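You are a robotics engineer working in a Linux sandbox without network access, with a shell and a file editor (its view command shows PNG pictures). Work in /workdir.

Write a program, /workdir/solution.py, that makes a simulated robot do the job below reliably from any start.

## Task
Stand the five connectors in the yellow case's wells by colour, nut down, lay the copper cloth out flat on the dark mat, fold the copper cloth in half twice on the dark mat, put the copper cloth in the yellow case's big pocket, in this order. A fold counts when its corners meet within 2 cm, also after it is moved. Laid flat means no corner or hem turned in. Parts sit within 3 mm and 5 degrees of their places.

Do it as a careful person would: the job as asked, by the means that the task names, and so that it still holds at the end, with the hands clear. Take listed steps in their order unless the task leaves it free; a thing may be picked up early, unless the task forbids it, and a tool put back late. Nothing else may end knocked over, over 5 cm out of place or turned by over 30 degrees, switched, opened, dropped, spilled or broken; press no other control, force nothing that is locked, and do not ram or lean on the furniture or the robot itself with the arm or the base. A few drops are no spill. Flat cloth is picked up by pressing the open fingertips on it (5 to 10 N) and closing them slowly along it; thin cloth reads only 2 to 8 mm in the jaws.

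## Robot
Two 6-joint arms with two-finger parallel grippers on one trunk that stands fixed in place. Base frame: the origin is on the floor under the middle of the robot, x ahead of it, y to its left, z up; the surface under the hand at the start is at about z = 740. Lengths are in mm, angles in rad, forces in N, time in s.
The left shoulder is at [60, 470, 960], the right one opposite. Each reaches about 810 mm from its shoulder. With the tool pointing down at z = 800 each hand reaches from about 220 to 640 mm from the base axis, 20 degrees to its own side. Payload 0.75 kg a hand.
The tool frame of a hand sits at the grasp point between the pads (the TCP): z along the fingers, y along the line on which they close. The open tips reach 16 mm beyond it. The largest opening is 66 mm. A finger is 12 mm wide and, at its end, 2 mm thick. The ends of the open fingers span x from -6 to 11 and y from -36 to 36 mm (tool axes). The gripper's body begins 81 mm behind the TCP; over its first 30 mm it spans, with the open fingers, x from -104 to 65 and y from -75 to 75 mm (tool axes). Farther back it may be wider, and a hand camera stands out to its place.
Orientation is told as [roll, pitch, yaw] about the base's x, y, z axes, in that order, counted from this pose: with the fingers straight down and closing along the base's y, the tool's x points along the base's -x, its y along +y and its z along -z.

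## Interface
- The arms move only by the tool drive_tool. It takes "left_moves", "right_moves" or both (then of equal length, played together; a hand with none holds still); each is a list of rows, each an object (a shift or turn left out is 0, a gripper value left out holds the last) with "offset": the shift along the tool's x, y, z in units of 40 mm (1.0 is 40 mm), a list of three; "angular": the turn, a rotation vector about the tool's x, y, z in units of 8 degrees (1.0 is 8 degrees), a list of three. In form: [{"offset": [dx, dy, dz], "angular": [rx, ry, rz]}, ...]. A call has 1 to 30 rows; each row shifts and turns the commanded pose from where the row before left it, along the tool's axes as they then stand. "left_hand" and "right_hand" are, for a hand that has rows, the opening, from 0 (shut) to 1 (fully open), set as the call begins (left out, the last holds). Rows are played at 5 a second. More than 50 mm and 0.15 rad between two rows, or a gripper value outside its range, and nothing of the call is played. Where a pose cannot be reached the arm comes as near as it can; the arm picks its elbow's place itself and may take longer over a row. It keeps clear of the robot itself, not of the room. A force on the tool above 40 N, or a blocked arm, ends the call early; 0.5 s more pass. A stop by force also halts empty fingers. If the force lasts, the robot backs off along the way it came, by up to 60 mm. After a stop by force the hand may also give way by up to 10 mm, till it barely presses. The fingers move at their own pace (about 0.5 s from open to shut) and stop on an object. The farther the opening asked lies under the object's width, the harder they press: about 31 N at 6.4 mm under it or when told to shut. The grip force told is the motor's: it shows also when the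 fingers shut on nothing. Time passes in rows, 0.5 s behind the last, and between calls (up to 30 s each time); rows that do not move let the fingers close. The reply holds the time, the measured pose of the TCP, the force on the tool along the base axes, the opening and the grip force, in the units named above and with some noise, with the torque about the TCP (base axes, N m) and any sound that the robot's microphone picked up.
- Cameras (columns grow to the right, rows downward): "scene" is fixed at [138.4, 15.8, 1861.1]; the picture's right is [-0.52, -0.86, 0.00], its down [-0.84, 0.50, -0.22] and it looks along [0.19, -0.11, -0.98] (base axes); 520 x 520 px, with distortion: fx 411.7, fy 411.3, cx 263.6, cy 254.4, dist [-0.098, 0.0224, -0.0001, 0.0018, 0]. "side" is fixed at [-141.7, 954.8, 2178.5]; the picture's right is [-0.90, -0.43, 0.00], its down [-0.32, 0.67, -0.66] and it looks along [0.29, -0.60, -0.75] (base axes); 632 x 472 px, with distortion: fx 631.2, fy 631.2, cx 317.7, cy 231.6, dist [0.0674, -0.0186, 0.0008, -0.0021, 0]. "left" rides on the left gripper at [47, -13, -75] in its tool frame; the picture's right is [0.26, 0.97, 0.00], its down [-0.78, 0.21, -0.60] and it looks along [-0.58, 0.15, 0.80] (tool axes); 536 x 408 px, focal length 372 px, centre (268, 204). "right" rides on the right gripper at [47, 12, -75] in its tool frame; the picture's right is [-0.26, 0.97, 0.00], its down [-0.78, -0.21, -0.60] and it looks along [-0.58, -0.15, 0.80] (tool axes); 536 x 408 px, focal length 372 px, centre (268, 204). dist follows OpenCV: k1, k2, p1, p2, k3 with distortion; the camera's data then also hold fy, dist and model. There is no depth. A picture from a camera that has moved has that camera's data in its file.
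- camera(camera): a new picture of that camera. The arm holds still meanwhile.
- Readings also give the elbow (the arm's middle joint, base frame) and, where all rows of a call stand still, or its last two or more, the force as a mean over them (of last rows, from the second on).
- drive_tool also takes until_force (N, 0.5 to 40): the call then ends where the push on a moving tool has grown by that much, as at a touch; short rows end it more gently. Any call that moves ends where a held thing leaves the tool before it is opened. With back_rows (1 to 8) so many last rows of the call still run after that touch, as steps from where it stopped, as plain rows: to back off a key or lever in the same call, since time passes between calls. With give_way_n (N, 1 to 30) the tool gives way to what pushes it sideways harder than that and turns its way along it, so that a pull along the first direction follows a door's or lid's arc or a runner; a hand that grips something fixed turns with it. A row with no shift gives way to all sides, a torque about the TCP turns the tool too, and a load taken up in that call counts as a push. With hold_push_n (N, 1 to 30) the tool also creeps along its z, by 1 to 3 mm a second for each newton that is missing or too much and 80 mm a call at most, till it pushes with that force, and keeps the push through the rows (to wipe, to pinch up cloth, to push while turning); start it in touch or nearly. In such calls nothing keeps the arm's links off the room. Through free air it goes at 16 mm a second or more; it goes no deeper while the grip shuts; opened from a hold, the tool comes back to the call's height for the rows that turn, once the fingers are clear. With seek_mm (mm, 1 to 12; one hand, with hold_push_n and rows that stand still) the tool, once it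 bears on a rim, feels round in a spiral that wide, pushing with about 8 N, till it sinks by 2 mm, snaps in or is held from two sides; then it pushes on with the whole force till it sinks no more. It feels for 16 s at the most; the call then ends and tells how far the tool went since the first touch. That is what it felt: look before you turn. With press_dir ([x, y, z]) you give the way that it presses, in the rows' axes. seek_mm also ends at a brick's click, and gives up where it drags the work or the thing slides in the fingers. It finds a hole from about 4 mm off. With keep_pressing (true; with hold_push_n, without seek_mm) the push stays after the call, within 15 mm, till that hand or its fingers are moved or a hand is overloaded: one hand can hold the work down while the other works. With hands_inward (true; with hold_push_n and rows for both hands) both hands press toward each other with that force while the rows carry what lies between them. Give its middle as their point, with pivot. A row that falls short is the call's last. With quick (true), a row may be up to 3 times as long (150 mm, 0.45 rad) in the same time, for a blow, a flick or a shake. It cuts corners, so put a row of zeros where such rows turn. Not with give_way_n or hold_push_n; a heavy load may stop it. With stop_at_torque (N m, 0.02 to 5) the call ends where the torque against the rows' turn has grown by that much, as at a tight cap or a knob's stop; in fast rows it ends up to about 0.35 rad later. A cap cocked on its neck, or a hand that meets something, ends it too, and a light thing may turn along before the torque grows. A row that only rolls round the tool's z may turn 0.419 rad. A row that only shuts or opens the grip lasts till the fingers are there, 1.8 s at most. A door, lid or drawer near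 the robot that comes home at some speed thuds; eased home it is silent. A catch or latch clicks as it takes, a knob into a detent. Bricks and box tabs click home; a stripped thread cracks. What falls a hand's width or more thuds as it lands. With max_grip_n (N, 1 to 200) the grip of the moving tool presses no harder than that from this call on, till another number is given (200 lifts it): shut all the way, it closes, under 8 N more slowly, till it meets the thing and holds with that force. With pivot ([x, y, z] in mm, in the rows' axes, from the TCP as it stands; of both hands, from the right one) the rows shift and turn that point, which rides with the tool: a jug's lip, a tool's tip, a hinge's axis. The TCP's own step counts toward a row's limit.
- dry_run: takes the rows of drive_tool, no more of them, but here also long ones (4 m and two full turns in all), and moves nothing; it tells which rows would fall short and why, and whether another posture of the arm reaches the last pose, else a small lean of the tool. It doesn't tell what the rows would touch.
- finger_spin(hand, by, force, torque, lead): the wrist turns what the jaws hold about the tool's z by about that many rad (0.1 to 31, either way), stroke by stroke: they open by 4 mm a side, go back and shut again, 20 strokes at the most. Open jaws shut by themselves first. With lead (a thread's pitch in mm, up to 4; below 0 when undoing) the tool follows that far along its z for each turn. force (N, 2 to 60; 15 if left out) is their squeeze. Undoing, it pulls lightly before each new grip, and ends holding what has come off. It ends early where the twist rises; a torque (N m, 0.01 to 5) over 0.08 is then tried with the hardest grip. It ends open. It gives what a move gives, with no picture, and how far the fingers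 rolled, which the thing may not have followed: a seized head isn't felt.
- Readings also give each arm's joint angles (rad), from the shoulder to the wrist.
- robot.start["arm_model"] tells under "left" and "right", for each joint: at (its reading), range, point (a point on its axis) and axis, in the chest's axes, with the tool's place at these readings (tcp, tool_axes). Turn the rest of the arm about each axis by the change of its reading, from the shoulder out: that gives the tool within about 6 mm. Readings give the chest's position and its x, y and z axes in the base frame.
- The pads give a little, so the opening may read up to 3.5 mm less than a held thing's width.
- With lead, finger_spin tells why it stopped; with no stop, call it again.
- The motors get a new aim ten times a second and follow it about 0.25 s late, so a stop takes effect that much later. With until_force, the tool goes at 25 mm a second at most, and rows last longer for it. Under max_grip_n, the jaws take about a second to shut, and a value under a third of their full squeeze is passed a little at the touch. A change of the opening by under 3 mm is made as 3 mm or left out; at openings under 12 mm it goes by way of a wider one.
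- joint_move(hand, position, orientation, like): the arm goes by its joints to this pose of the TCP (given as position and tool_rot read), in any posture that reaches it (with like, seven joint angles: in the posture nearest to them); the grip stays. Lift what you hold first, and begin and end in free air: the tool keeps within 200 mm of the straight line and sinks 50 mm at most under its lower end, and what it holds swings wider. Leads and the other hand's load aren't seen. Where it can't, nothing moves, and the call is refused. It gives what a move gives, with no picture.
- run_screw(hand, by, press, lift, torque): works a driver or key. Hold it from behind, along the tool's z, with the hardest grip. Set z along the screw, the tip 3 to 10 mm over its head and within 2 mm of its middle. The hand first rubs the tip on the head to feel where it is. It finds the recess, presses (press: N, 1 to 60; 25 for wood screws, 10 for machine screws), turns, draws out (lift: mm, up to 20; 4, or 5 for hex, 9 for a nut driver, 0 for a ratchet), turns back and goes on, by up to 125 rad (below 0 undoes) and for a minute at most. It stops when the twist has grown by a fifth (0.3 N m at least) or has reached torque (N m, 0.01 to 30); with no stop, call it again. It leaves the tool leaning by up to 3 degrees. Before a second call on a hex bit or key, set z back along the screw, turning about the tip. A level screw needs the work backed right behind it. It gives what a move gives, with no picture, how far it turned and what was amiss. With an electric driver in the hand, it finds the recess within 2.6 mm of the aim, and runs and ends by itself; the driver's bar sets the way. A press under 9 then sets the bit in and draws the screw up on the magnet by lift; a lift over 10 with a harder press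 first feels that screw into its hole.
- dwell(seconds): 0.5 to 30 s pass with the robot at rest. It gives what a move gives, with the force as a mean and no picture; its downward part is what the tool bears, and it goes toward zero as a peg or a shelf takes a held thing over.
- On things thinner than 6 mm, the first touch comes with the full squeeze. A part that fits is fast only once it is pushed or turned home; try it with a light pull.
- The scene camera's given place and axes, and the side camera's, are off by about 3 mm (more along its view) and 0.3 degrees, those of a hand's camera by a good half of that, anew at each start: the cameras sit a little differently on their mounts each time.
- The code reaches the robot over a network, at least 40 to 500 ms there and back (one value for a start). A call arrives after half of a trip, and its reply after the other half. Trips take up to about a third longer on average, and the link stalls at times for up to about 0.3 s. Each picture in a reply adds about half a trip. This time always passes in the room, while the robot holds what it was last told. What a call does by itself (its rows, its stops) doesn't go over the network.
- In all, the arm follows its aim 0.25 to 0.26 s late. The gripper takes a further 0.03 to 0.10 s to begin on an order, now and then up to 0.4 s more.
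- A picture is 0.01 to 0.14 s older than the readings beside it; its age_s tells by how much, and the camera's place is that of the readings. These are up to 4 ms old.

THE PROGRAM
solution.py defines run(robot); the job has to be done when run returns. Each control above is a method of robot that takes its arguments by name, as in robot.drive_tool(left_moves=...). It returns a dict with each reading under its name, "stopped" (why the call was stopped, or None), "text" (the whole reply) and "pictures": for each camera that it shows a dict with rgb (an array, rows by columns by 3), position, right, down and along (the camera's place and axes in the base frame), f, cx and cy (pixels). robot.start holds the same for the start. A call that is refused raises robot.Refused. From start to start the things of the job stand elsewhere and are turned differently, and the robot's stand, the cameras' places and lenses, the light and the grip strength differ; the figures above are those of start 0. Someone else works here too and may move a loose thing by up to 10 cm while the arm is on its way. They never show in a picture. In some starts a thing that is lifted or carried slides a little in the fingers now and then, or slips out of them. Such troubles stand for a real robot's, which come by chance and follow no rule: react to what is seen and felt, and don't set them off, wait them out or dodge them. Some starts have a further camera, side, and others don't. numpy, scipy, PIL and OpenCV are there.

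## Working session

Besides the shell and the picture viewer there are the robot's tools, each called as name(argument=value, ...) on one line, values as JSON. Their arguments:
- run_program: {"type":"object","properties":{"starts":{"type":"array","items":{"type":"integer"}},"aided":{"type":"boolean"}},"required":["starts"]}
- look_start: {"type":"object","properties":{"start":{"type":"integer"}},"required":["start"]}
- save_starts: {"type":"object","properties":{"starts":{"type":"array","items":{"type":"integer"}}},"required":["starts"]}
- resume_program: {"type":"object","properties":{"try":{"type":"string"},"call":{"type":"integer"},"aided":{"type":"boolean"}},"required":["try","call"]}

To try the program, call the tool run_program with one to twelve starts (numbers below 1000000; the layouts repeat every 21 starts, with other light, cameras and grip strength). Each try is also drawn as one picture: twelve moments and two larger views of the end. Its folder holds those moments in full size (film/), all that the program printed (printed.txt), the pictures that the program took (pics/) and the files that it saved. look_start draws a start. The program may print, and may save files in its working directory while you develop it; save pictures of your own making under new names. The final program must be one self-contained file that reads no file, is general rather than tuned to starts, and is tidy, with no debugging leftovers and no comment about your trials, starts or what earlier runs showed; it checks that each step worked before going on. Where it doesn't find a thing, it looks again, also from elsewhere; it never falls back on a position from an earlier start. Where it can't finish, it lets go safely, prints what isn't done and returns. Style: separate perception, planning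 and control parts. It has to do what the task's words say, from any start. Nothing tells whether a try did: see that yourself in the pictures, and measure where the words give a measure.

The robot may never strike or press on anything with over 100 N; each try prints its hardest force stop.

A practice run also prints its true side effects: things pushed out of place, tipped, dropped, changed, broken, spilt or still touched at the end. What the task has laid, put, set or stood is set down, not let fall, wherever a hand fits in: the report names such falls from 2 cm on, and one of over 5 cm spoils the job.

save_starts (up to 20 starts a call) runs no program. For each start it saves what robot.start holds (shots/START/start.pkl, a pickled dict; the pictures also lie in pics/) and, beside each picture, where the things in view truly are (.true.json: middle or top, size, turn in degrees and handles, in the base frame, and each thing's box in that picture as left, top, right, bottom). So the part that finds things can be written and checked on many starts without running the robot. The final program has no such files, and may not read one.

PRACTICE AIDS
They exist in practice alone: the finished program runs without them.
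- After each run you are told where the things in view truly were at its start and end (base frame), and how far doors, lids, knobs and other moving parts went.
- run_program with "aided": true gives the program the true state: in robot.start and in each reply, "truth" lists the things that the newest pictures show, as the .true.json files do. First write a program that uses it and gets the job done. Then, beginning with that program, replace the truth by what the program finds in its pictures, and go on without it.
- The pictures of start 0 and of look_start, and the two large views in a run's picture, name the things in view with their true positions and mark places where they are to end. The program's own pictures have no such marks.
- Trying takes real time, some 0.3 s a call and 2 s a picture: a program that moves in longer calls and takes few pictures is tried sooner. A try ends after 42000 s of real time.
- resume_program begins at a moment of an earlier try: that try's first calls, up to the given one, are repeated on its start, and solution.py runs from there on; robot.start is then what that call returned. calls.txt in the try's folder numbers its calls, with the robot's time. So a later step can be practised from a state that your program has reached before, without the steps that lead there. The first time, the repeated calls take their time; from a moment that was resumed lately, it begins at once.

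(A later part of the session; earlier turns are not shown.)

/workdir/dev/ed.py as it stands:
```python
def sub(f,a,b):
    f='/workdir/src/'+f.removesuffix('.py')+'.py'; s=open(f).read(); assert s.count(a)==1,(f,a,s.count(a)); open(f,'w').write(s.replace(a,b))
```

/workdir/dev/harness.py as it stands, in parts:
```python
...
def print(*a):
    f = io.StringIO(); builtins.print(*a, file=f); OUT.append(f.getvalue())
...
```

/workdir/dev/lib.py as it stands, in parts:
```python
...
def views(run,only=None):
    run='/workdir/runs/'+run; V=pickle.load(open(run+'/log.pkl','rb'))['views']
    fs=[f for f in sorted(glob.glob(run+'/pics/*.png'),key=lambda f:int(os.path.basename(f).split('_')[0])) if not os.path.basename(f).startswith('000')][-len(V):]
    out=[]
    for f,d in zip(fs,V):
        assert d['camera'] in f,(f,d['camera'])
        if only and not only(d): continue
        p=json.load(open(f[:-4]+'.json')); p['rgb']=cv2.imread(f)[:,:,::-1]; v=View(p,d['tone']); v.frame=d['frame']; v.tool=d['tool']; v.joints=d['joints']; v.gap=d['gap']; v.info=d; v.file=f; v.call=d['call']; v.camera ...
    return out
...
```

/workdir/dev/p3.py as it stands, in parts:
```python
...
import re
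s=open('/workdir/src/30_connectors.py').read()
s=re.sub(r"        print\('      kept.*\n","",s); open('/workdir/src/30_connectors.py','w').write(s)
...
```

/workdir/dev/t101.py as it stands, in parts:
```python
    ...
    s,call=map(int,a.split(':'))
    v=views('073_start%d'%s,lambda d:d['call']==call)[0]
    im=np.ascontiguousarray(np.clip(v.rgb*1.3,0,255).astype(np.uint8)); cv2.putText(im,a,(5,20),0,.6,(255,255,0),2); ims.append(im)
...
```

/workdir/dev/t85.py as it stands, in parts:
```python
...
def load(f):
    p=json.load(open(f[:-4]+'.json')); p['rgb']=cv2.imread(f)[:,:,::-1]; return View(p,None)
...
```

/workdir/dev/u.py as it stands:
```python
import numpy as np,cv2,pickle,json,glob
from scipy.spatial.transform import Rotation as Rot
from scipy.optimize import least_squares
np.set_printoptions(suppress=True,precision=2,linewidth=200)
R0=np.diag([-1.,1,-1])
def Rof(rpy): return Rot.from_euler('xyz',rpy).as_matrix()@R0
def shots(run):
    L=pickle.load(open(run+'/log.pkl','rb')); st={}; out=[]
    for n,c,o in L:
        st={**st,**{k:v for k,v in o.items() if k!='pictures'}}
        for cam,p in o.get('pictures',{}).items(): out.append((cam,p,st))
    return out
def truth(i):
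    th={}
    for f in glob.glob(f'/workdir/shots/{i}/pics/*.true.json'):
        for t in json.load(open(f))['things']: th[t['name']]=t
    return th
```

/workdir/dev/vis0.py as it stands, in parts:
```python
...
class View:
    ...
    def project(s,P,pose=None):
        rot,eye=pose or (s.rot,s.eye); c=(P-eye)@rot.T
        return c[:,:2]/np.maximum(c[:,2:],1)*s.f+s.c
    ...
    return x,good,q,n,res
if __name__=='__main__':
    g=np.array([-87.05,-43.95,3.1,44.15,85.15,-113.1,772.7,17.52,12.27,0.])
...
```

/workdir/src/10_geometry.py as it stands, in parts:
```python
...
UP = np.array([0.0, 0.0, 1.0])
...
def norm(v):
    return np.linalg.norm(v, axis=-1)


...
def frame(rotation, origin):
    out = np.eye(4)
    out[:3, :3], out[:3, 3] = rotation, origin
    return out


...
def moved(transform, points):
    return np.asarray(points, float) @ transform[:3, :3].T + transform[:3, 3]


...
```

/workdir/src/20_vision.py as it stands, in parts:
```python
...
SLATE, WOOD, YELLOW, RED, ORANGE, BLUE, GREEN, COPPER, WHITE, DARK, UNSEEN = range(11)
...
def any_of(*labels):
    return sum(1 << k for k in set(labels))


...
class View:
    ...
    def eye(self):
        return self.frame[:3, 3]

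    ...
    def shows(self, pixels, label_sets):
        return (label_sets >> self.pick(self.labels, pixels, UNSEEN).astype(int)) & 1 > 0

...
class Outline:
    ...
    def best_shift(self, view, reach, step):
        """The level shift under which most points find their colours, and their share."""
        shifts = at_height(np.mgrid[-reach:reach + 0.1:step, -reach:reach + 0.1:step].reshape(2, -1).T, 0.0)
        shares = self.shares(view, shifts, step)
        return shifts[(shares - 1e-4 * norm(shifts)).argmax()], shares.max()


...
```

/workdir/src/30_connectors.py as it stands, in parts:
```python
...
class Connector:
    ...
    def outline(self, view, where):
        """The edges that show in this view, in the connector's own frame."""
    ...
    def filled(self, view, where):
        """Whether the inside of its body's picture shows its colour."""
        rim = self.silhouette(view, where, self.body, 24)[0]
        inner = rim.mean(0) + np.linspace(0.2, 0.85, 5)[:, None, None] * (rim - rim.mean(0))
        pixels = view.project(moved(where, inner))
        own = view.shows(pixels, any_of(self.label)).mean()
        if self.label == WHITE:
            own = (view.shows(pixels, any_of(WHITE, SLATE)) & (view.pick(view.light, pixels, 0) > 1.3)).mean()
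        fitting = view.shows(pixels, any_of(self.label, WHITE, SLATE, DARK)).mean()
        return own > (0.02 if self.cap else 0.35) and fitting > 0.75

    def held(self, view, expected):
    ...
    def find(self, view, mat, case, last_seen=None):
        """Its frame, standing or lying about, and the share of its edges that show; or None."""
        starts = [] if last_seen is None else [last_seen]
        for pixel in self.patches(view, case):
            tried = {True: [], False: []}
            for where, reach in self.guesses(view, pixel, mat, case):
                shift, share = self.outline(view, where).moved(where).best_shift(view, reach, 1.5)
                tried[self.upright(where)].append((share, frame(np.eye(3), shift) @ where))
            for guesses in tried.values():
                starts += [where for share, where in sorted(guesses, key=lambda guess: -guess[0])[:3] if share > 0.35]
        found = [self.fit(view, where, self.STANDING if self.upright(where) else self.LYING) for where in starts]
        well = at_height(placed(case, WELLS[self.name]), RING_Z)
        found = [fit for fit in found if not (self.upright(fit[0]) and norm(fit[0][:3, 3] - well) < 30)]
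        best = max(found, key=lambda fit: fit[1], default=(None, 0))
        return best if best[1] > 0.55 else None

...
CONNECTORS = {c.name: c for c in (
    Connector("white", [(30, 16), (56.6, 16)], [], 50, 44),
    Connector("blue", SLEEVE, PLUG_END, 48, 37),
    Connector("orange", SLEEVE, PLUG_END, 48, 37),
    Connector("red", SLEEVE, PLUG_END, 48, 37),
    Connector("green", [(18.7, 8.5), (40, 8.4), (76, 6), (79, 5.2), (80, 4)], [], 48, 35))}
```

View /workdir/pics/a.png

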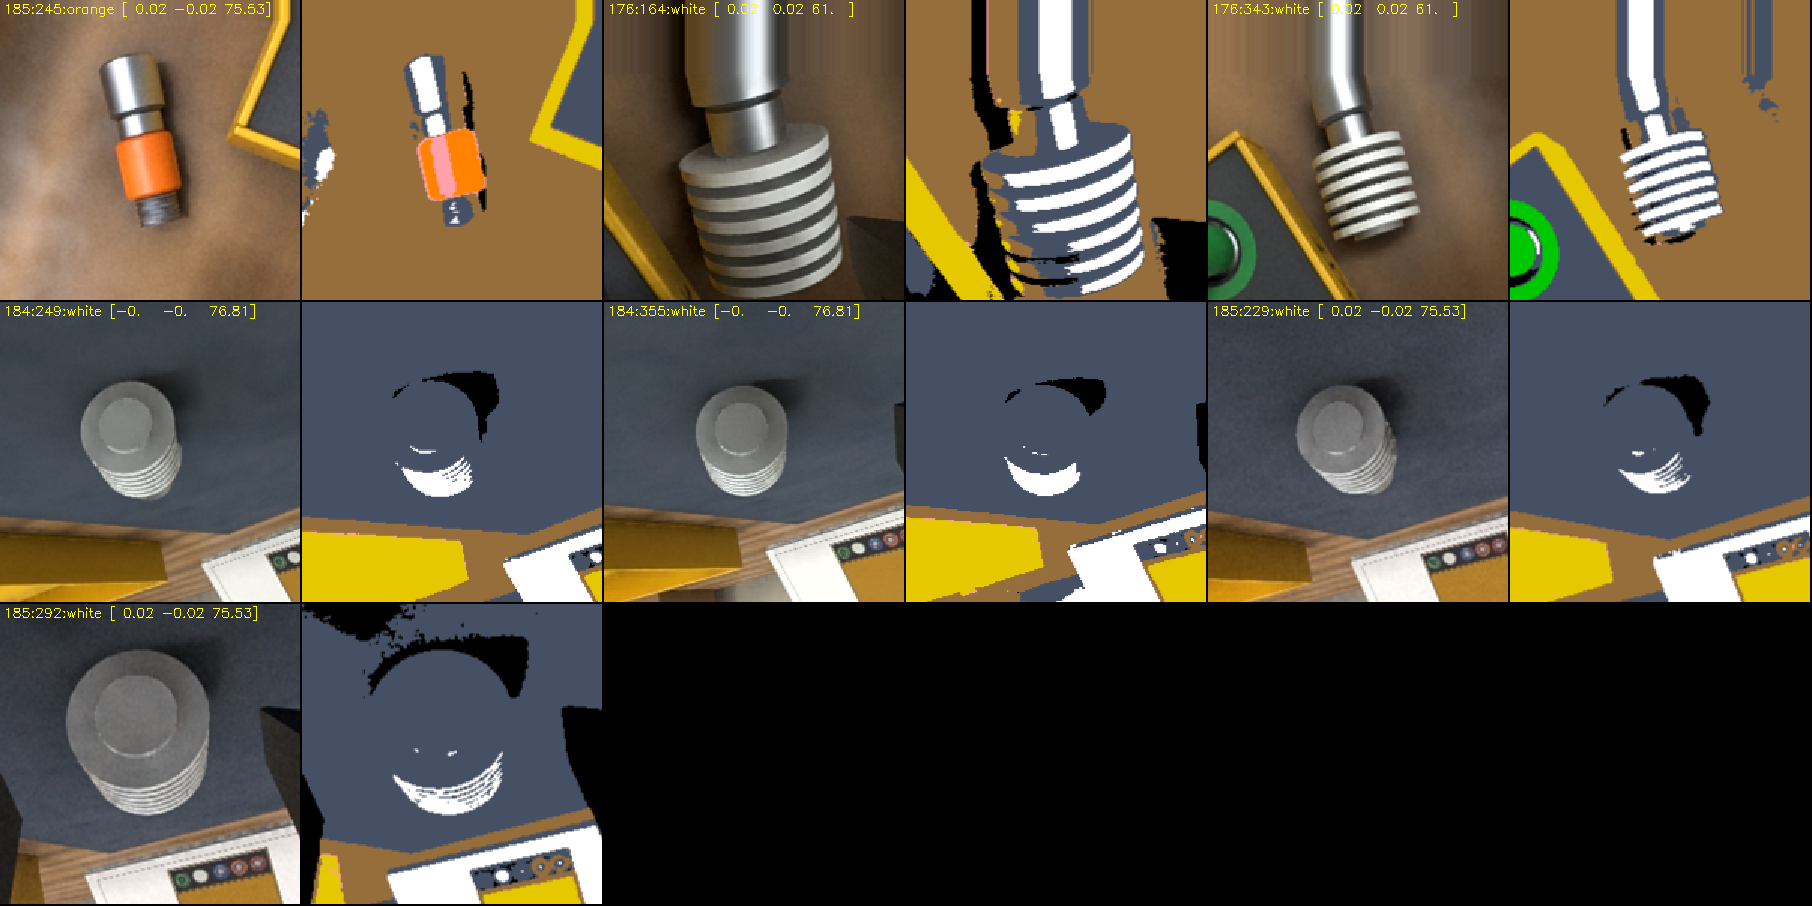

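```bash
cd /workdir/runs; for s in 177 178 179; do echo "=== $s"; cat 073_start$s/printed.txt | head -3; grep -v 'text:' 073_start$s/log.txt | grep -v "aim held\|mouth\|carried\|pressed" | cut -c1-210 | head -70; done
```

```text
=== 177
sw X ! dw ! sb ! so ! do sr X ! dr ug ! uw ! so ! do TIME t918
mat [426.25 -28.88   0.  ] case [ 432.6  -373.91    0.01]
   [43] loose {'blue': ('[239,-275,740]', 'up', 0.86), 'green': ('[230,-323,740]', 'up', 1.0), 'orange': ('[228,-367,740]', 'up', 0.72), 'red': ('[288,-596,740]', 'up', 0.91), 'white': ('[336,-548,740]', 'up', 
      true r[290,-597,768]/0 o[230,-367,768]/0 b[242,-275,768]/0 w[339,-549,769]/0 g[232,-323,780]/0
   79 s: seat white
[43] SEAT t=79 white
   [45] spot [336,-548,768] up 0.97 ([339.0, -549.0, 769.0], 0)
   [48] spot [336,-548,768] up 0.95 ([339.0, -549.0, 769.0], 0)
   [53] picked [336,-548,789] [-15,0,0] gap 30.7 held [-0.2,-0.1,49.3]
   [57] DROPPED [329,-495,841]
   [57] SETBACK dropped
  100 s: dropped
   [57] recover held True gap 31.2 at [326,-496,839]
[57] SET_DOWN t=100 white True
  [59] stopped: stopped in row 8 (right hand): the held thing left the tool; the commanded pose is now the measured one
   [59] SETBACK the hand was stopped on its way
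   [96] loose {'blue': ('[240,-275,740]', 'up', 0.9), 'green': ('[230,-323,740]', 'up', 0.98), 'orange': ('[228,-367,740]', 'up', 0.71), 'red': ('[288,-596,740]', 'up', 0.96), 'white': ('[315,-385,788]', -111, 
      true r[290,-597,768]/0 o[230,-367,768]/0 b[242,-275,768]/0 w[327,-358,788]/90 g[232,-323,780]/0
  193 s: seat blue
[96] SEAT t=192 blue
   [98] spot [240,-274,768] up 0.93 ([242.0, -275.0, 768.0], 0)
   [101] spot [240,-275,768] up 0.91 ([242.0, -275.0, 768.0], 0)
   [106] picked [238,-275,787] [48,-8,-8] gap 18.5 held [-10.8,-0.2,46.1]
  [108] stopped: stopped in row 4 (right hand): the held thing left the tool; the commanded pose is now the measured one
   [108] SETBACK the hand was stopped on its way
  212 s: the hand was stopped on its way
   [108] recover held True gap 0.0 at [279,-325,865]
   [145] loose {'green': ('[265,-345,748]', 101, 0.84), 'orange': ('[228,-367,740]', 'up', 0.79), 'white': ('[314,-385,789]', -112, 0.84), 'red': ('[288,-596,740]', 'up', 0.95)} seated []
      true r[290,-597,768]/0 o[230,-367,768]/0 b[-534,-338,10]/90 w[327,-358,788]/90 g[275,-385,749]/93
  304 s: seat orange
[145] SEAT t=303 orange
   [147] spot [227,-367,768] up 0.78 ([230.0, -367.0, 768.0], 0)
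   [150] spot [227,-367,768] up 0.87 ([230.0, -367.0, 768.0], 0)
   [155] picked [227,-367,788] [2,-9,0] gap 18.7 held [-8.0,0.0,46.8]
   [161] SETBACK the orange connector has turned in the fingers
  329 s: the orange connector has turned in the fingers
   [161] recover held True gap 18.7 at [325,-323,845]
[161] SET_DOWN t=329 orange True
   [208] loose {'green': ('[265,-345,748]', 102, 0.8), 'white': ('[323,-400,790]', -108, 0.59), 'red': ('[288,-596,740]', 'up', 0.95), 'orange': ('[384,-100,742]', 'up', 0.9)} seated []
      true r[290,-597,768]/0 o[387,-102,770]/0 b[-534,-338,10]/90 w[335,-372,788]/90 g[276,-385,749]/93
  445 s: seat red
[208] SEAT t=444 red
   [210] spot [288,-596,768] up 0.82 ([290.0, -597.0, 768.0], 0)
   [213] spot [288,-596,768] up 0.86 ([290.0, -597.0, 768.0], 0)
   [218] picked [288,-598,787] [-29,0,0] gap 18.7 held [1.3,0.1,47.4]
   [223] DROPPED [310,-298,839]
   [223] SETBACK dropped
  468 s: dropped
   [223] recover held True gap 14.3 at [310,-299,837]
[223] SET_DOWN t=468 red True
   [269] loose {'white': ('[325,-400,789]', -106, 0.71), 'green': ('[265,-345,748]', 101, 0.82), 'orange': ('[384,-99,742]', 'up', 0.87), 'red': ('[507,-137,742]', 'up', 0.93)} seated []
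      true r[511,-140,770]/0 o[387,-102,770]/0 b[-534,-338,10]/90 w[336,-372,788]/90 g[276,-385,749]/93
  576 s: stand_up green
[269] STAND_UP t=575 green
   [272] spot [274,-385,750] 102 0.80 ([276.0, -385.0, 749.0], 93)
   [275] spot [274,-384,751] 102 0.75 ([276.0, -385.0, 749.0], 93)
  [277] stopped: stopped in row 2 (right hand): the force on the tool passed its limit at 51 N (the readings are from after the stop); the commanded pose is now the measured one
   [277] SETBACK the way is blocked
  592 s: the way is blocked
   [277] recover held False gap 31.2 at [280,-377,787]
   [314] loose {'green': ('[265,-345,748]', 101, 0.81), 'orange': ('[384,-99,742]', 'up', 0.9), 'red': ('[508,-137,742]', 'up', 0.91), 'white': ('[314,-396,788]', -111, 0.78)} seated []
      true r[511,-140,770]/0 o[387,-102,770]/0 b[-534,-338,10]/90 w[327,-370,786]/81 g[276,-385,749]/93
  685 s: stand_up white
[314] STAND_UP t=684 white
   [316] spot [325,-369,788] -107 0.70 ([327.0, -370.0, 786.0], 81)
   [319] SETBACK the white connector is not where it was
  695 s: the white connector is not where it was
   [319] recover held False gap 46.0 at [337,-328,833]
   [356] loose {'green': ('[266,-345,749]', 101, 0.76), 'white': ('[312,-395,791]', -114, 0.78), 'orange': ('[386,-100,742]', 'up', 0.86), 'red': ('[509,-138,742]', 'up', 0.93)} seated []
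      true r[511,-140,770]/0 o[387,-102,770]/0 b[-534,-338,10]/90 w[327,-370,786]/81 g[276,-385,749]/93
  786 s: seat orange
=== 178
sw sb X ! so ! do sr X ! sg X ! ub db ! so ur dr ! ub db ! ur dr dr TIME t900
mat [427.66 -29.19   0.  ] case [ 432.97 -374.02    0.  ]
   [43] loose {'blue': ('[237,-267,740]', 'up', 0.94), 'green': ('[256,-348,740]', 'up', 0.97), 'red': ('[258,-393,740]', 'up', 0.93), 'orange': ('[309,-529,740]', 'up', 0.85), 'white': ('[292,-593,740]', 'up',
      true r[260,-394,768]/0 o[312,-530,768]/0 b[238,-268,768]/0 w[295,-595,769]/0 g[258,-349,780]/0
   78 s: seat white
[43] SEAT t=78 white
   [45] spot [293,-593,768] up 0.98 ([295.0, -595.0, 769.0], 0)
   [48] spot [293,-593,768] up 0.98 ([295.0, -595.0, 769.0], 0)
   [53] picked [294,-592,789] [-27,0,0] gap 30.7 held [0.4,-0.2,49.4]
   truth ([323.0, -420.0, 779.0], [750.0, 808.0]) well [321,-418]
  114 s: seat blue
[71] SEAT t=114 blue
   [73] spot [237,-267,768] up 0.84 ([238.0, -268.0, 768.0], 0)
   [76] spot [237,-267,768] up 0.89 ([238.0, -268.0, 768.0], 0)
   [81] picked [237,-266,788] [4,-4,0] gap 18.9 held [-2.8,0.0,47.4]
   [85] DROPPED [300,-286,840]
   [85] SETBACK dropped
  132 s: dropped
   [85] recover held True gap 0.0 at [296,-284,840]
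   [93] loose {'blue': ('[298,-303,782]', 139, 0.77), 'green': ('[256,-348,740]', 'up', 0.95), 'red': ('[258,-393,740]', 'up', 0.94), 'orange': ('[309,-529,740]', 'up', 0.89)} seated ['white']
      true r[260,-394,768]/0 o[312,-530,768]/0 b[322,-322,782]/90 w[323,-420,779]/0 g[258,-349,780]/0
  150 s: seat orange
[93] SEAT t=150 orange
   [95] spot [310,-529,768] up 0.91 ([312.0, -530.0, 768.0], 0)
   [98] spot [310,-529,768] up 0.96 ([312.0, -530.0, 768.0], 0)
   [103] picked [311,-529,788] [-13,0,0] gap 18.9 held [1.4,0.0,47.8]
   [114] SETBACK the wells are not where they were
  177 s: the wells are not where they were
   [114] recover held True gap 18.9 at [312,-337,835]
[114] SET_DOWN t=177 orange True
   [140] loose {'blue': ('[302,-299,782]', 140, 0.87), 'green': ('[256,-347,740]', 'up', 0.98), 'red': ('[258,-392,740]', 'up', 0.92), 'orange': ('[392,-106,742]', 'up', 0.8)} seated ['white']
      true r[260,-394,768]/0 o[394,-107,770]/0 b[325,-319,782]/90 w[323,-420,779]/0 g[258,-349,780]/0
  231 s: seat red
[140] SEAT t=230 red
   [142] spot [259,-392,768] up 0.94 ([260.0, -394.0, 768.0], 0)
   [145] spot [259,-392,768] up 0.96 ([260.0, -394.0, 768.0], 0)
   [150] picked [259,-392,788] [92,0,0] gap 18.9 held [0.0,-0.1,47.6]
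   [155] DROPPED [342,-312,858]
   [155] SETBACK dropped
  255 s: dropped
   [155] recover held True gap 0.0 at [343,-314,854]
   [192] loose {'blue': ('[301,-300,782]', 138, 0.87), 'green': ('[256,-347,740]', 'up', 1.0), 'orange': ('[392,-106,742]', 'up', 0.89)} seated ['white']
      true r[340,-300,800]/0 o[394,-107,770]/0 b[324,-320,782]/90 w[323,-420,779]/0 g[258,-349,780]/0
  346 s: seat green
[192] SEAT t=346 green
   [194] spot [256,-348,780] up 0.93 ([258.0, -349.0, 780.0], 0)
   [197] spot [256,-348,780] up 0.92 ([258.0, -349.0, 780.0], 0)
   [202] picked [256,-348,787] [17,0,0] gap 15.3 held [-0.3,-0.0,47.3]
   [206] DROPPED [269,-371,872]
   [206] SETBACK dropped
  371 s: dropped
   [206] recover held True gap 0.0 at [265,-370,871]
   [243] loose {'blue': ('[301,-300,782]', 138, 0.86), 'orange': ('[392,-106,742]', 'up', 0.88)} seated ['white']
      true r[340,-300,800]/0 o[394,-107,770]/0 b[324,-320,782]/90 w[323,-420,779]/0 g[-72,-408,9]/93
  457 s: stand_up blue
[243] STAND_UP t=457 blue
   [245] spot [322,-319,782] 139 0.75 ([324.0, -320.0, 782.0], 90)
   [248] spot [322,-319,782] 139 0.65 ([324.0, -320.0, 782.0], 90)
   [253] picked [331,-322,795] [-41,5,-3] gap 18.9 held [37.9,-0.6,9.7]
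[253] SET_DOWN t=475 blue False
   [262] SETBACK the blue connector is out of reach
  494 s: the blue connector is out of reach
   [262] recover held False gap 43.8 at [394,12,856]
   [299] loose {'red': ('[306,-269,782]', 143, 0.8), 'blue': ('[427,-19,754]', -45, 0.82), 'orange': ('[392,-106,742]', 'up', 0.86)} seated ['white']
      true r[331,-287,782]/90 o[394,-107,770]/0 b[409,1,752]/90 w[323,-420,779]/0 g[-72,-408,9]/93
  582 s: seat orange
[299] SEAT t=581 orange
   [301] spot [393,-106,770] up 0.93 ([394.0, -107.0, 770.0], 0)
   [304] spot [392,-106,770] up 0.95 ([394.0, -107.0, 770.0], 0)
   [309] picked [392,-107,789] [47,0,0] gap 18.9 held [-0.9,-0.0,46.9]
   truth ([323.0, -332.0, 778.0], [750.0, 806.0]) well [321,-331]
=== 179
sw sb X ! so X ! sr X ! sg ur dr dr sr END['blue', 'orange'] t724
mat [429.36 -29.28   0.  ] case [ 434.4  -374.28    0.  ]
   [43] loose {'blue': ('[241,-275,740]', 'up', 0.94), 'green': ('[251,-335,740]', 'up', 1.0), 'orange': ('[242,-434,740]', 'up', 0.81), 'white': ('[251,-500,740]', 'up', 0.97), 'red': ('[336,-534,740]', 'up', 
      true r[337,-535,768]/0 o[243,-434,768]/0 b[241,-276,768]/0 w[252,-500,769]/0 g[251,-335,780]/0
   80 s: seat white
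[43] SEAT t=79 white
   [45] spot [251,-500,768] up 0.98 ([252.0, -500.0, 769.0], 0)
   [48] spot [251,-500,768] up 0.98 ([252.0, -500.0, 769.0], 0)
   [53] picked [252,-500,789] [-9,0,0] gap 30.6 held [0.3,0.0,49.4]
   truth ([322.0, -419.0, 779.0], [750.0, 808.0]) well [321,-418]
  119 s: seat blue
[75] SEAT t=118 blue
   [77] spot [241,-275,768] up 0.88 ([241.0, -276.0, 768.0], 0)
   [80] spot [241,-275,768] up 0.94 ([241.0, -276.0, 768.0], 0)
   [85] picked [242,-275,788] [2,0,0] gap 18.6 held [0.5,0.0,48.3]
   [90] DROPPED [340,-371,840]
   [90] SETBACK dropped
  140 s: dropped
   [90] recover held True gap 0.0 at [336,-370,839]
   [127] loose {'green': ('[250,-335,740]', 'up', 1.0), 'orange': ('[242,-434,740]', 'up', 0.88), 'red': ('[336,-534,740]', 'up', 0.89)} seated ['white']
      true r[337,-535,768]/0 o[243,-434,768]/0 b[321,-385,792]/36 w[322,-420,779]/2 g[251,-335,780]/0
  226 s: seat orange
[127] SEAT t=226 orange
   [129] spot [242,-434,768] up 0.86 ([243.0, -434.0, 768.0], 0)
   [132] spot [242,-434,768] up 0.95 ([243.0, -434.0, 768.0], 0)
   [137] picked [242,-433,788] [6,-1,0] gap 18.6 held [-1.1,-0.0,48.0]
   [141] DROPPED [273,-393,840]
   [141] SETBACK dropped
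  247 s: dropped
   [141] recover held True gap 0.0 at [270,-393,838]
   [178] loose {'blue': ('[343,-419,781]', -64, 0.57), 'green': ('[251,-335,740]', 'up', 1.0), 'red': ('[336,-534,740]', 'up', 0.87)} seated ['white']
      true r[337,-535,768]/0 o[258,-450,750]/90 b[321,-385,792]/36 w[322,-420,779]/2 g[251,-335,780]/0
  335 s: seat red
[178] SEAT t=334 red
   [180] spot [336,-534,768] up 0.97 ([337.0, -535.0, 768.0], 0)
   [183] spot [336,-534,768] up 0.98 ([337.0, -535.0, 768.0], 0)
   [188] picked [334,-535,787] [-14,-1,0] gap 18.6 held [-2.2,0.2,47.3]
   [193] DROPPED [326,-387,872]
   [193] SETBACK dropped
  356 s: dropped
   [193] recover held True gap 0.0 at [324,-389,871]
   [230] loose {'green': ('[251,-335,740]', 'up', 0.98), 'red': ('[313,-292,782]', 132, 0.8)} seated ['white']
      true r[333,-314,782]/90 o[258,-450,750]/90 b[321,-385,791]/35 w[322,-420,779]/2 g[251,-335,780]/0
  442 s: seat green
[230] SEAT t=441 green
   [232] spot [251,-335,780] up 0.98 ([251.0, -335.0, 780.0], 0)
   [235] spot [250,-335,780] up 0.98 ([251.0, -335.0, 780.0], 0)
   [240] picked [250,-335,788] [35,0,0] gap 15.4 held [-0.2,-0.0,47.6]
   truth ([321.0, -461.0, 790.0], [750.0, 830.0]) well [321,-461]
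  481 s: stand_up red
[258] STAND_UP t=481 red
   [260] spot [333,-312,782] 132 0.85 ([333.0, -313.0, 782.0], 90)
   [263] spot [332,-312,782] 133 0.75 ([333.0, -313.0, 782.0], 90)
   [268] picked [336,-319,794] [-47,9,8] gap 18.6 held [36.9,-0.2,12.4]
[268] SET_DOWN t=496 red False
   [279] spot [401,-114,753] -25 0.79 ([400.0, -114.0, 752.0], 90)
   [282] spot [400,-114,753] -25 0.82 ([400.0, -114.0, 752.0], 90)
   [287] picked [383,-105,760] [-26,42,-20] gap 18.6 held [-26.8,0.1,39.8]
[287] SET_DOWN t=531 red True
  549 s: seat red
[297] SEAT t=549 red
   [299] spot [392,-110,771] up 1.00 ([393.0, -111.0, 770.0], 0)
   [302] spot [392,-110,771] up 0.96 ([393.0, -111.0, 770.0], 0)
   [307] picked [393,-109,792] [47,1,0] gap 18.6 held [3.0,0.1,49.2]
   truth ([322.0, -289.0, 778.0], [750.0, 806.0]) well [321,-289]
   [357] loose {} seated ['green', 'red', 'white']
      true r[322,-289,778]/0 o[258,-450,750]/90 b[321,-384,791]/35 w[321,-419,779]/1 g[321,-461,790]/0
   [390] loose {} seated ['green', 'red', 'white']
      true r[322,-289,778]/0 o[258,-450,750]/90 b[321,-384,791]/35 w[321,-419,779]/1 g[321,-461,790]/0
```

```bash
cd /workdir/dev; cat > /tmp/e.py <<'E'
from ed import sub
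sub('30_connectors','''        fitting = view.shows(pixels, any_of(self.label, WHITE, SLATE, DARK)).mean()
        return own > (0.02 if self.cap else 0.35) and fitting > 0.75
''','''        glare = COPPER if self.label in (ORANGE, RED) else WHITE
        fitting = view.shows(pixels, any_of(self.label, glare, WHITE, SLATE, DARK)).mean()
        return own > (0.02 if self.cap else 0.3) and fitting > 0.7
''')
sub('30_connectors','''        starts = [] if last_seen is None else [last_seen]
''','''        starts = []
        if last_seen is not None:
            shift, _ = self.outline(view, last_seen).moved(last_seen).best_shift(view, 30, 1.5)
            starts += [last_seen, frame(np.eye(3), shift) @ last_seen]
''')
E
PYTHONPATH=. python3 /tmp/e.py
cat > t104.py <<'E'
from lib import *
from multiprocessing import Pool
def one(s):
    run='073_start%d'%s; out=[]
    V=views(run,lambda d:d['camera']=='right' and d['call']>45 and any(t.get('tilt',0) and t['tilt']>70 and t['centre'][2]>700 and t['name'].split()[0] in CONNECTORS for t in d['truth']))
    L=pickle.load(open('/workdir/runs/'+run+'/log.pkl','rb'))['check']
    seen={}
    for v in V:
        j=pickle.loads(L[v.call])['job']
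        for t in v.info['truth']:
            n=t['name'].split()[0]
            if n in CONNECTORS and t['tilt']>70 and t['centre'][2]>700:
                px=v.project(np.array(t['centre']))
                if not(40<px[0]<496 and 40<px[1]<300): continue
                key=(n,tuple(np.round(np.array(t['centre'])/15)),v.eye[2]>1000)
                seen[key]=seen.get(key,0)+1
                if seen[key]>7: continue
                c=CONNECTORS[n]; f=c.find(v,j['mat'],j['case'])
                err=None if f is None else norm(moved(f[0],c.length/2*UP)-t['centre'])
                out.append((s,v.call,n,tuple(int(a) for a in t['centre']),int(v.eye[2]),None if f is None else round(float(f[1]),2),None if f is None else int(err)))
    return out
if __name__=='__main__':
    R=sum(Pool(os.cpu_count()).map(one,range(176,188)),[])
    import collections
    G=collections.defaultdict(list)
    for r in R: G[r[0],r[2],tuple(np.round(np.array(r[3])/15)*15)].append(r)
    for k,rs in G.items(): print(k[0],k[1],rs[0][3],' '.join('%d:%s'%(r[1],'-' if r[5] is None else '%.2f/%d'%r[5:]) for r in rs))
E
nproc; time python3 t104.py
```

```text
2
176 white (260, -464, 756) 63:0.68/1 93:- 96:- 111:- 159:0.80/3 161:0.81/1 164:- 170:0.76/3 306:0.61/1 315:0.67/1 319:- 328:0.69/1 332:- 341:0.78/1
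176 orange (257, -343, 750) 111:0.78/2 140:0.64/2 143:0.63/2 159:0.74/2 161:0.75/2 164:- 170:0.78/2 172:0.82/1 175:0.82/1
176 green (332, -420, 782) 159:0.83/1 161:0.76/4 164:- 170:0.89/1 172:- 237:0.76/2 240:0.71/6
176 orange (406, -114, 752) 191:- 194:-
176 green (386, -104, 751) 256:0.84/4 258:0.75/1 261:0.86/3
177 white (327, -358, 788) 65:0.87/1 67:- 73:0.74/4 75:0.76/2 83:0.63/2 114:0.84/2 116:- 147:0.72/4 161:-
177 green (275, -385, 749) 114:0.66/3 147:0.86/2 150:0.67/1 161:- 177:0.79/2 238:- 272:0.80/2 275:0.74/2 283:0.78/2 325:0.76/2 388:0.75/2
177 white (335, -372, 788) 177:0.56/34 179:- 185:0.64/28 187:- 195:- 238:0.71/3 240:- 272:0.62/4 275:-
177 white (327, -370, 786) 283:- 285:- 291:- 293:0.78/3 316:0.70/2 325:0.70/4 327:- 333:0.62/4
178 blue (322, -322, 782) 91:0.77/2 109:-
178 blue (324, -320, 782) 114:- 130:0.77/2 138:0.81/3 140:0.87/2 142:0.66/3 145:- 161:0.80/2 169:0.75/3 171:0.87/2 179:0.87/2 194:0.85/2 197:0.74/3 245:0.75/2 248:0.59/14
178 red (331, -287, 782) 268:0.75/2 276:0.77/3 278:0.69/2 286:0.80/2 316:- 327:0.61/2 329:0.83/2 332:0.68/2
178 blue (409, 1, 752) 286:- 288:0.82/1 290:0.57/18 296:- 301:- 304:- 362:0.81/2 370:- 372:0.80/1 386:0.66/2 389:0.56/18
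178 red (509, -148, 752) 352:- 362:0.88/2 370:0.79/1 372:0.67/0 374:0.77/2 401:- 411:0.87/2 435:0.66/2 438:0.57/18
178 blue (394, -13, 752) 411:0.80/1 419:- 421:0.77/1 423:0.68/2 429:- 435:0.74/4
178 red (518, -144, 752) 455:- 458:-
179 orange (258, -450, 750) 147:0.66/0 153:0.75/0 199:0.70/0 205:0.76/0 246:0.62/0 260:- 326:0.73/0 332:0.76/0 359:0.69/0
179 red (333, -314, 782) 199:0.75/0 207:0.72/2 209:0.74/0 217:0.80/0 232:0.72/1 235:0.67/1 258:0.78/1 260:0.84/1 263:0.75/1
179 red (400, -114, 752) 279:0.79/0 282:-
180 orange (289, -378, 750) 125:0.68/5 184:0.83/5 187:- 207:0.69/5 240:0.75/6 243:0.74/5
180 blue (276, -341, 750) 184:0.85/4 187:0.81/4
180 blue (451, -104, 752) 215:0.80/4 217:0.75/5 225:0.77/5 227:0.71/4 235:0.76/5 259:0.81/5 262:- 291:0.82/5 293:0.71/5 316:0.73/5 319:0.64/5
180 orange (431, -36, 752) 259:- 262:-
180 blue (454, -114, 752) 336:- 339:-
181 orange (401, -345, 754) 118:0.66/2 120:- 126:0.77/2 128:0.70/2 134:0.77/2 136:0.77/2 153:0.90/2 165:- 167:0.81/2 170:0.71/2 195:0.68/2 269:- 281:0.85/2
182 green (237, -514, 749) 206:0.84/2 212:0.74/2 258:0.80/2 264:0.73/2 268:0.85/1 271:0.73/2
182 green (390, -160, 751) 287:0.83/5 290:0.72/3
183 white (316, -456, 785) 64:0.62/433 66:0.68/2 70:0.69/3 121:0.77/3 141:- 143:0.75/2 147:0.72/3 193:- 226:0.74/3 265:0.71/3 268:0.61/2
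183 orange (258, -438, 750) 141:0.73/4 193:0.75/4 199:0.74/4 226:0.71/4 232:0.76/3 238:0.79/3 290:0.78/4 323:0.70/4 329:0.74/4
183 green (213, -384, 749) 226:0.68/3 323:0.79/2
183 white (402, -113, 758) 284:- 298:0.66/2 300:0.78/4 308:0.81/4 310:0.84/5 318:0.64/2 337:0.69/2 339:0.73/4 362:- 365:-
184 white (372, -438, 789) 64:0.75/6 66:- 68:0.65/5 71:- 87:0.73/6 89:- 95:0.68/26 97:- 147:- 150:- 165:0.72/5 230:0.56/26 233:-
184 blue (256, -392, 750) 230:- 233:- 288:0.75/4 291:0.71/4
184 white (452, -170, 758) 249:- 263:0.69/3 265:0.77/2 273:0.78/2 275:0.83/3 283:0.78/3 307:- 310:- 355:- 369:0.71/3 371:0.80/2 394:- 433:- 472:-
184 blue (449, -38, 752) 307:0.86/4 310:-
185 white (296, -670, 756) 65:0.79/3 99:- 102:- 119:0.67/3 123:0.67/3 129:0.72/3 148:- 208:0.77/3 210:0.79/3 213:-
185 orange (263, -549, 750) 117:0.89/2 119:0.79/3 123:0.75/2 150:0.79/3 153:- 206:0.89/2 208:0.79/3 235:0.87/2 237:0.80/3 245:0.79/3 263:0.77/3 266:0.78/2 310:0.76/4 349:0.79/3
185 white (409, -171, 758) 229:- 243:0.77/3 259:0.67/2 261:0.82/2 289:- 292:- 306:0.69/3 308:0.85/2 324:0.65/3 326:0.84/2 328:- 331:- 365:- 368:-
186 blue (254, -243, 750) 96:0.86/3 145:0.81/3 149:0.55/3 152:0.62/14 168:0.84/3 176:0.66/3 178:0.84/3 202:0.88/3 205:0.93/3
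186 blue (404, -62, 752) 221:- 224:-
187 red (254, -327, 750) 146:0.89/4 169:0.82/4 177:0.74/3 217:0.87/4 225:0.68/3 251:0.78/3 254:0.71/3
187 green (333, -455, 782) 169:- 171:0.70/3 175:0.67/4 177:- 217:- 219:0.70/3 223:0.61/4 318:0.62/6 321:0.65/5
187 red (404, -113, 752) 270:- 273:-
187 green (392, -108, 751) 337:0.67/8 340:-
real	2m2.426s
user	3m45.154s
sys	0m8.937s
```

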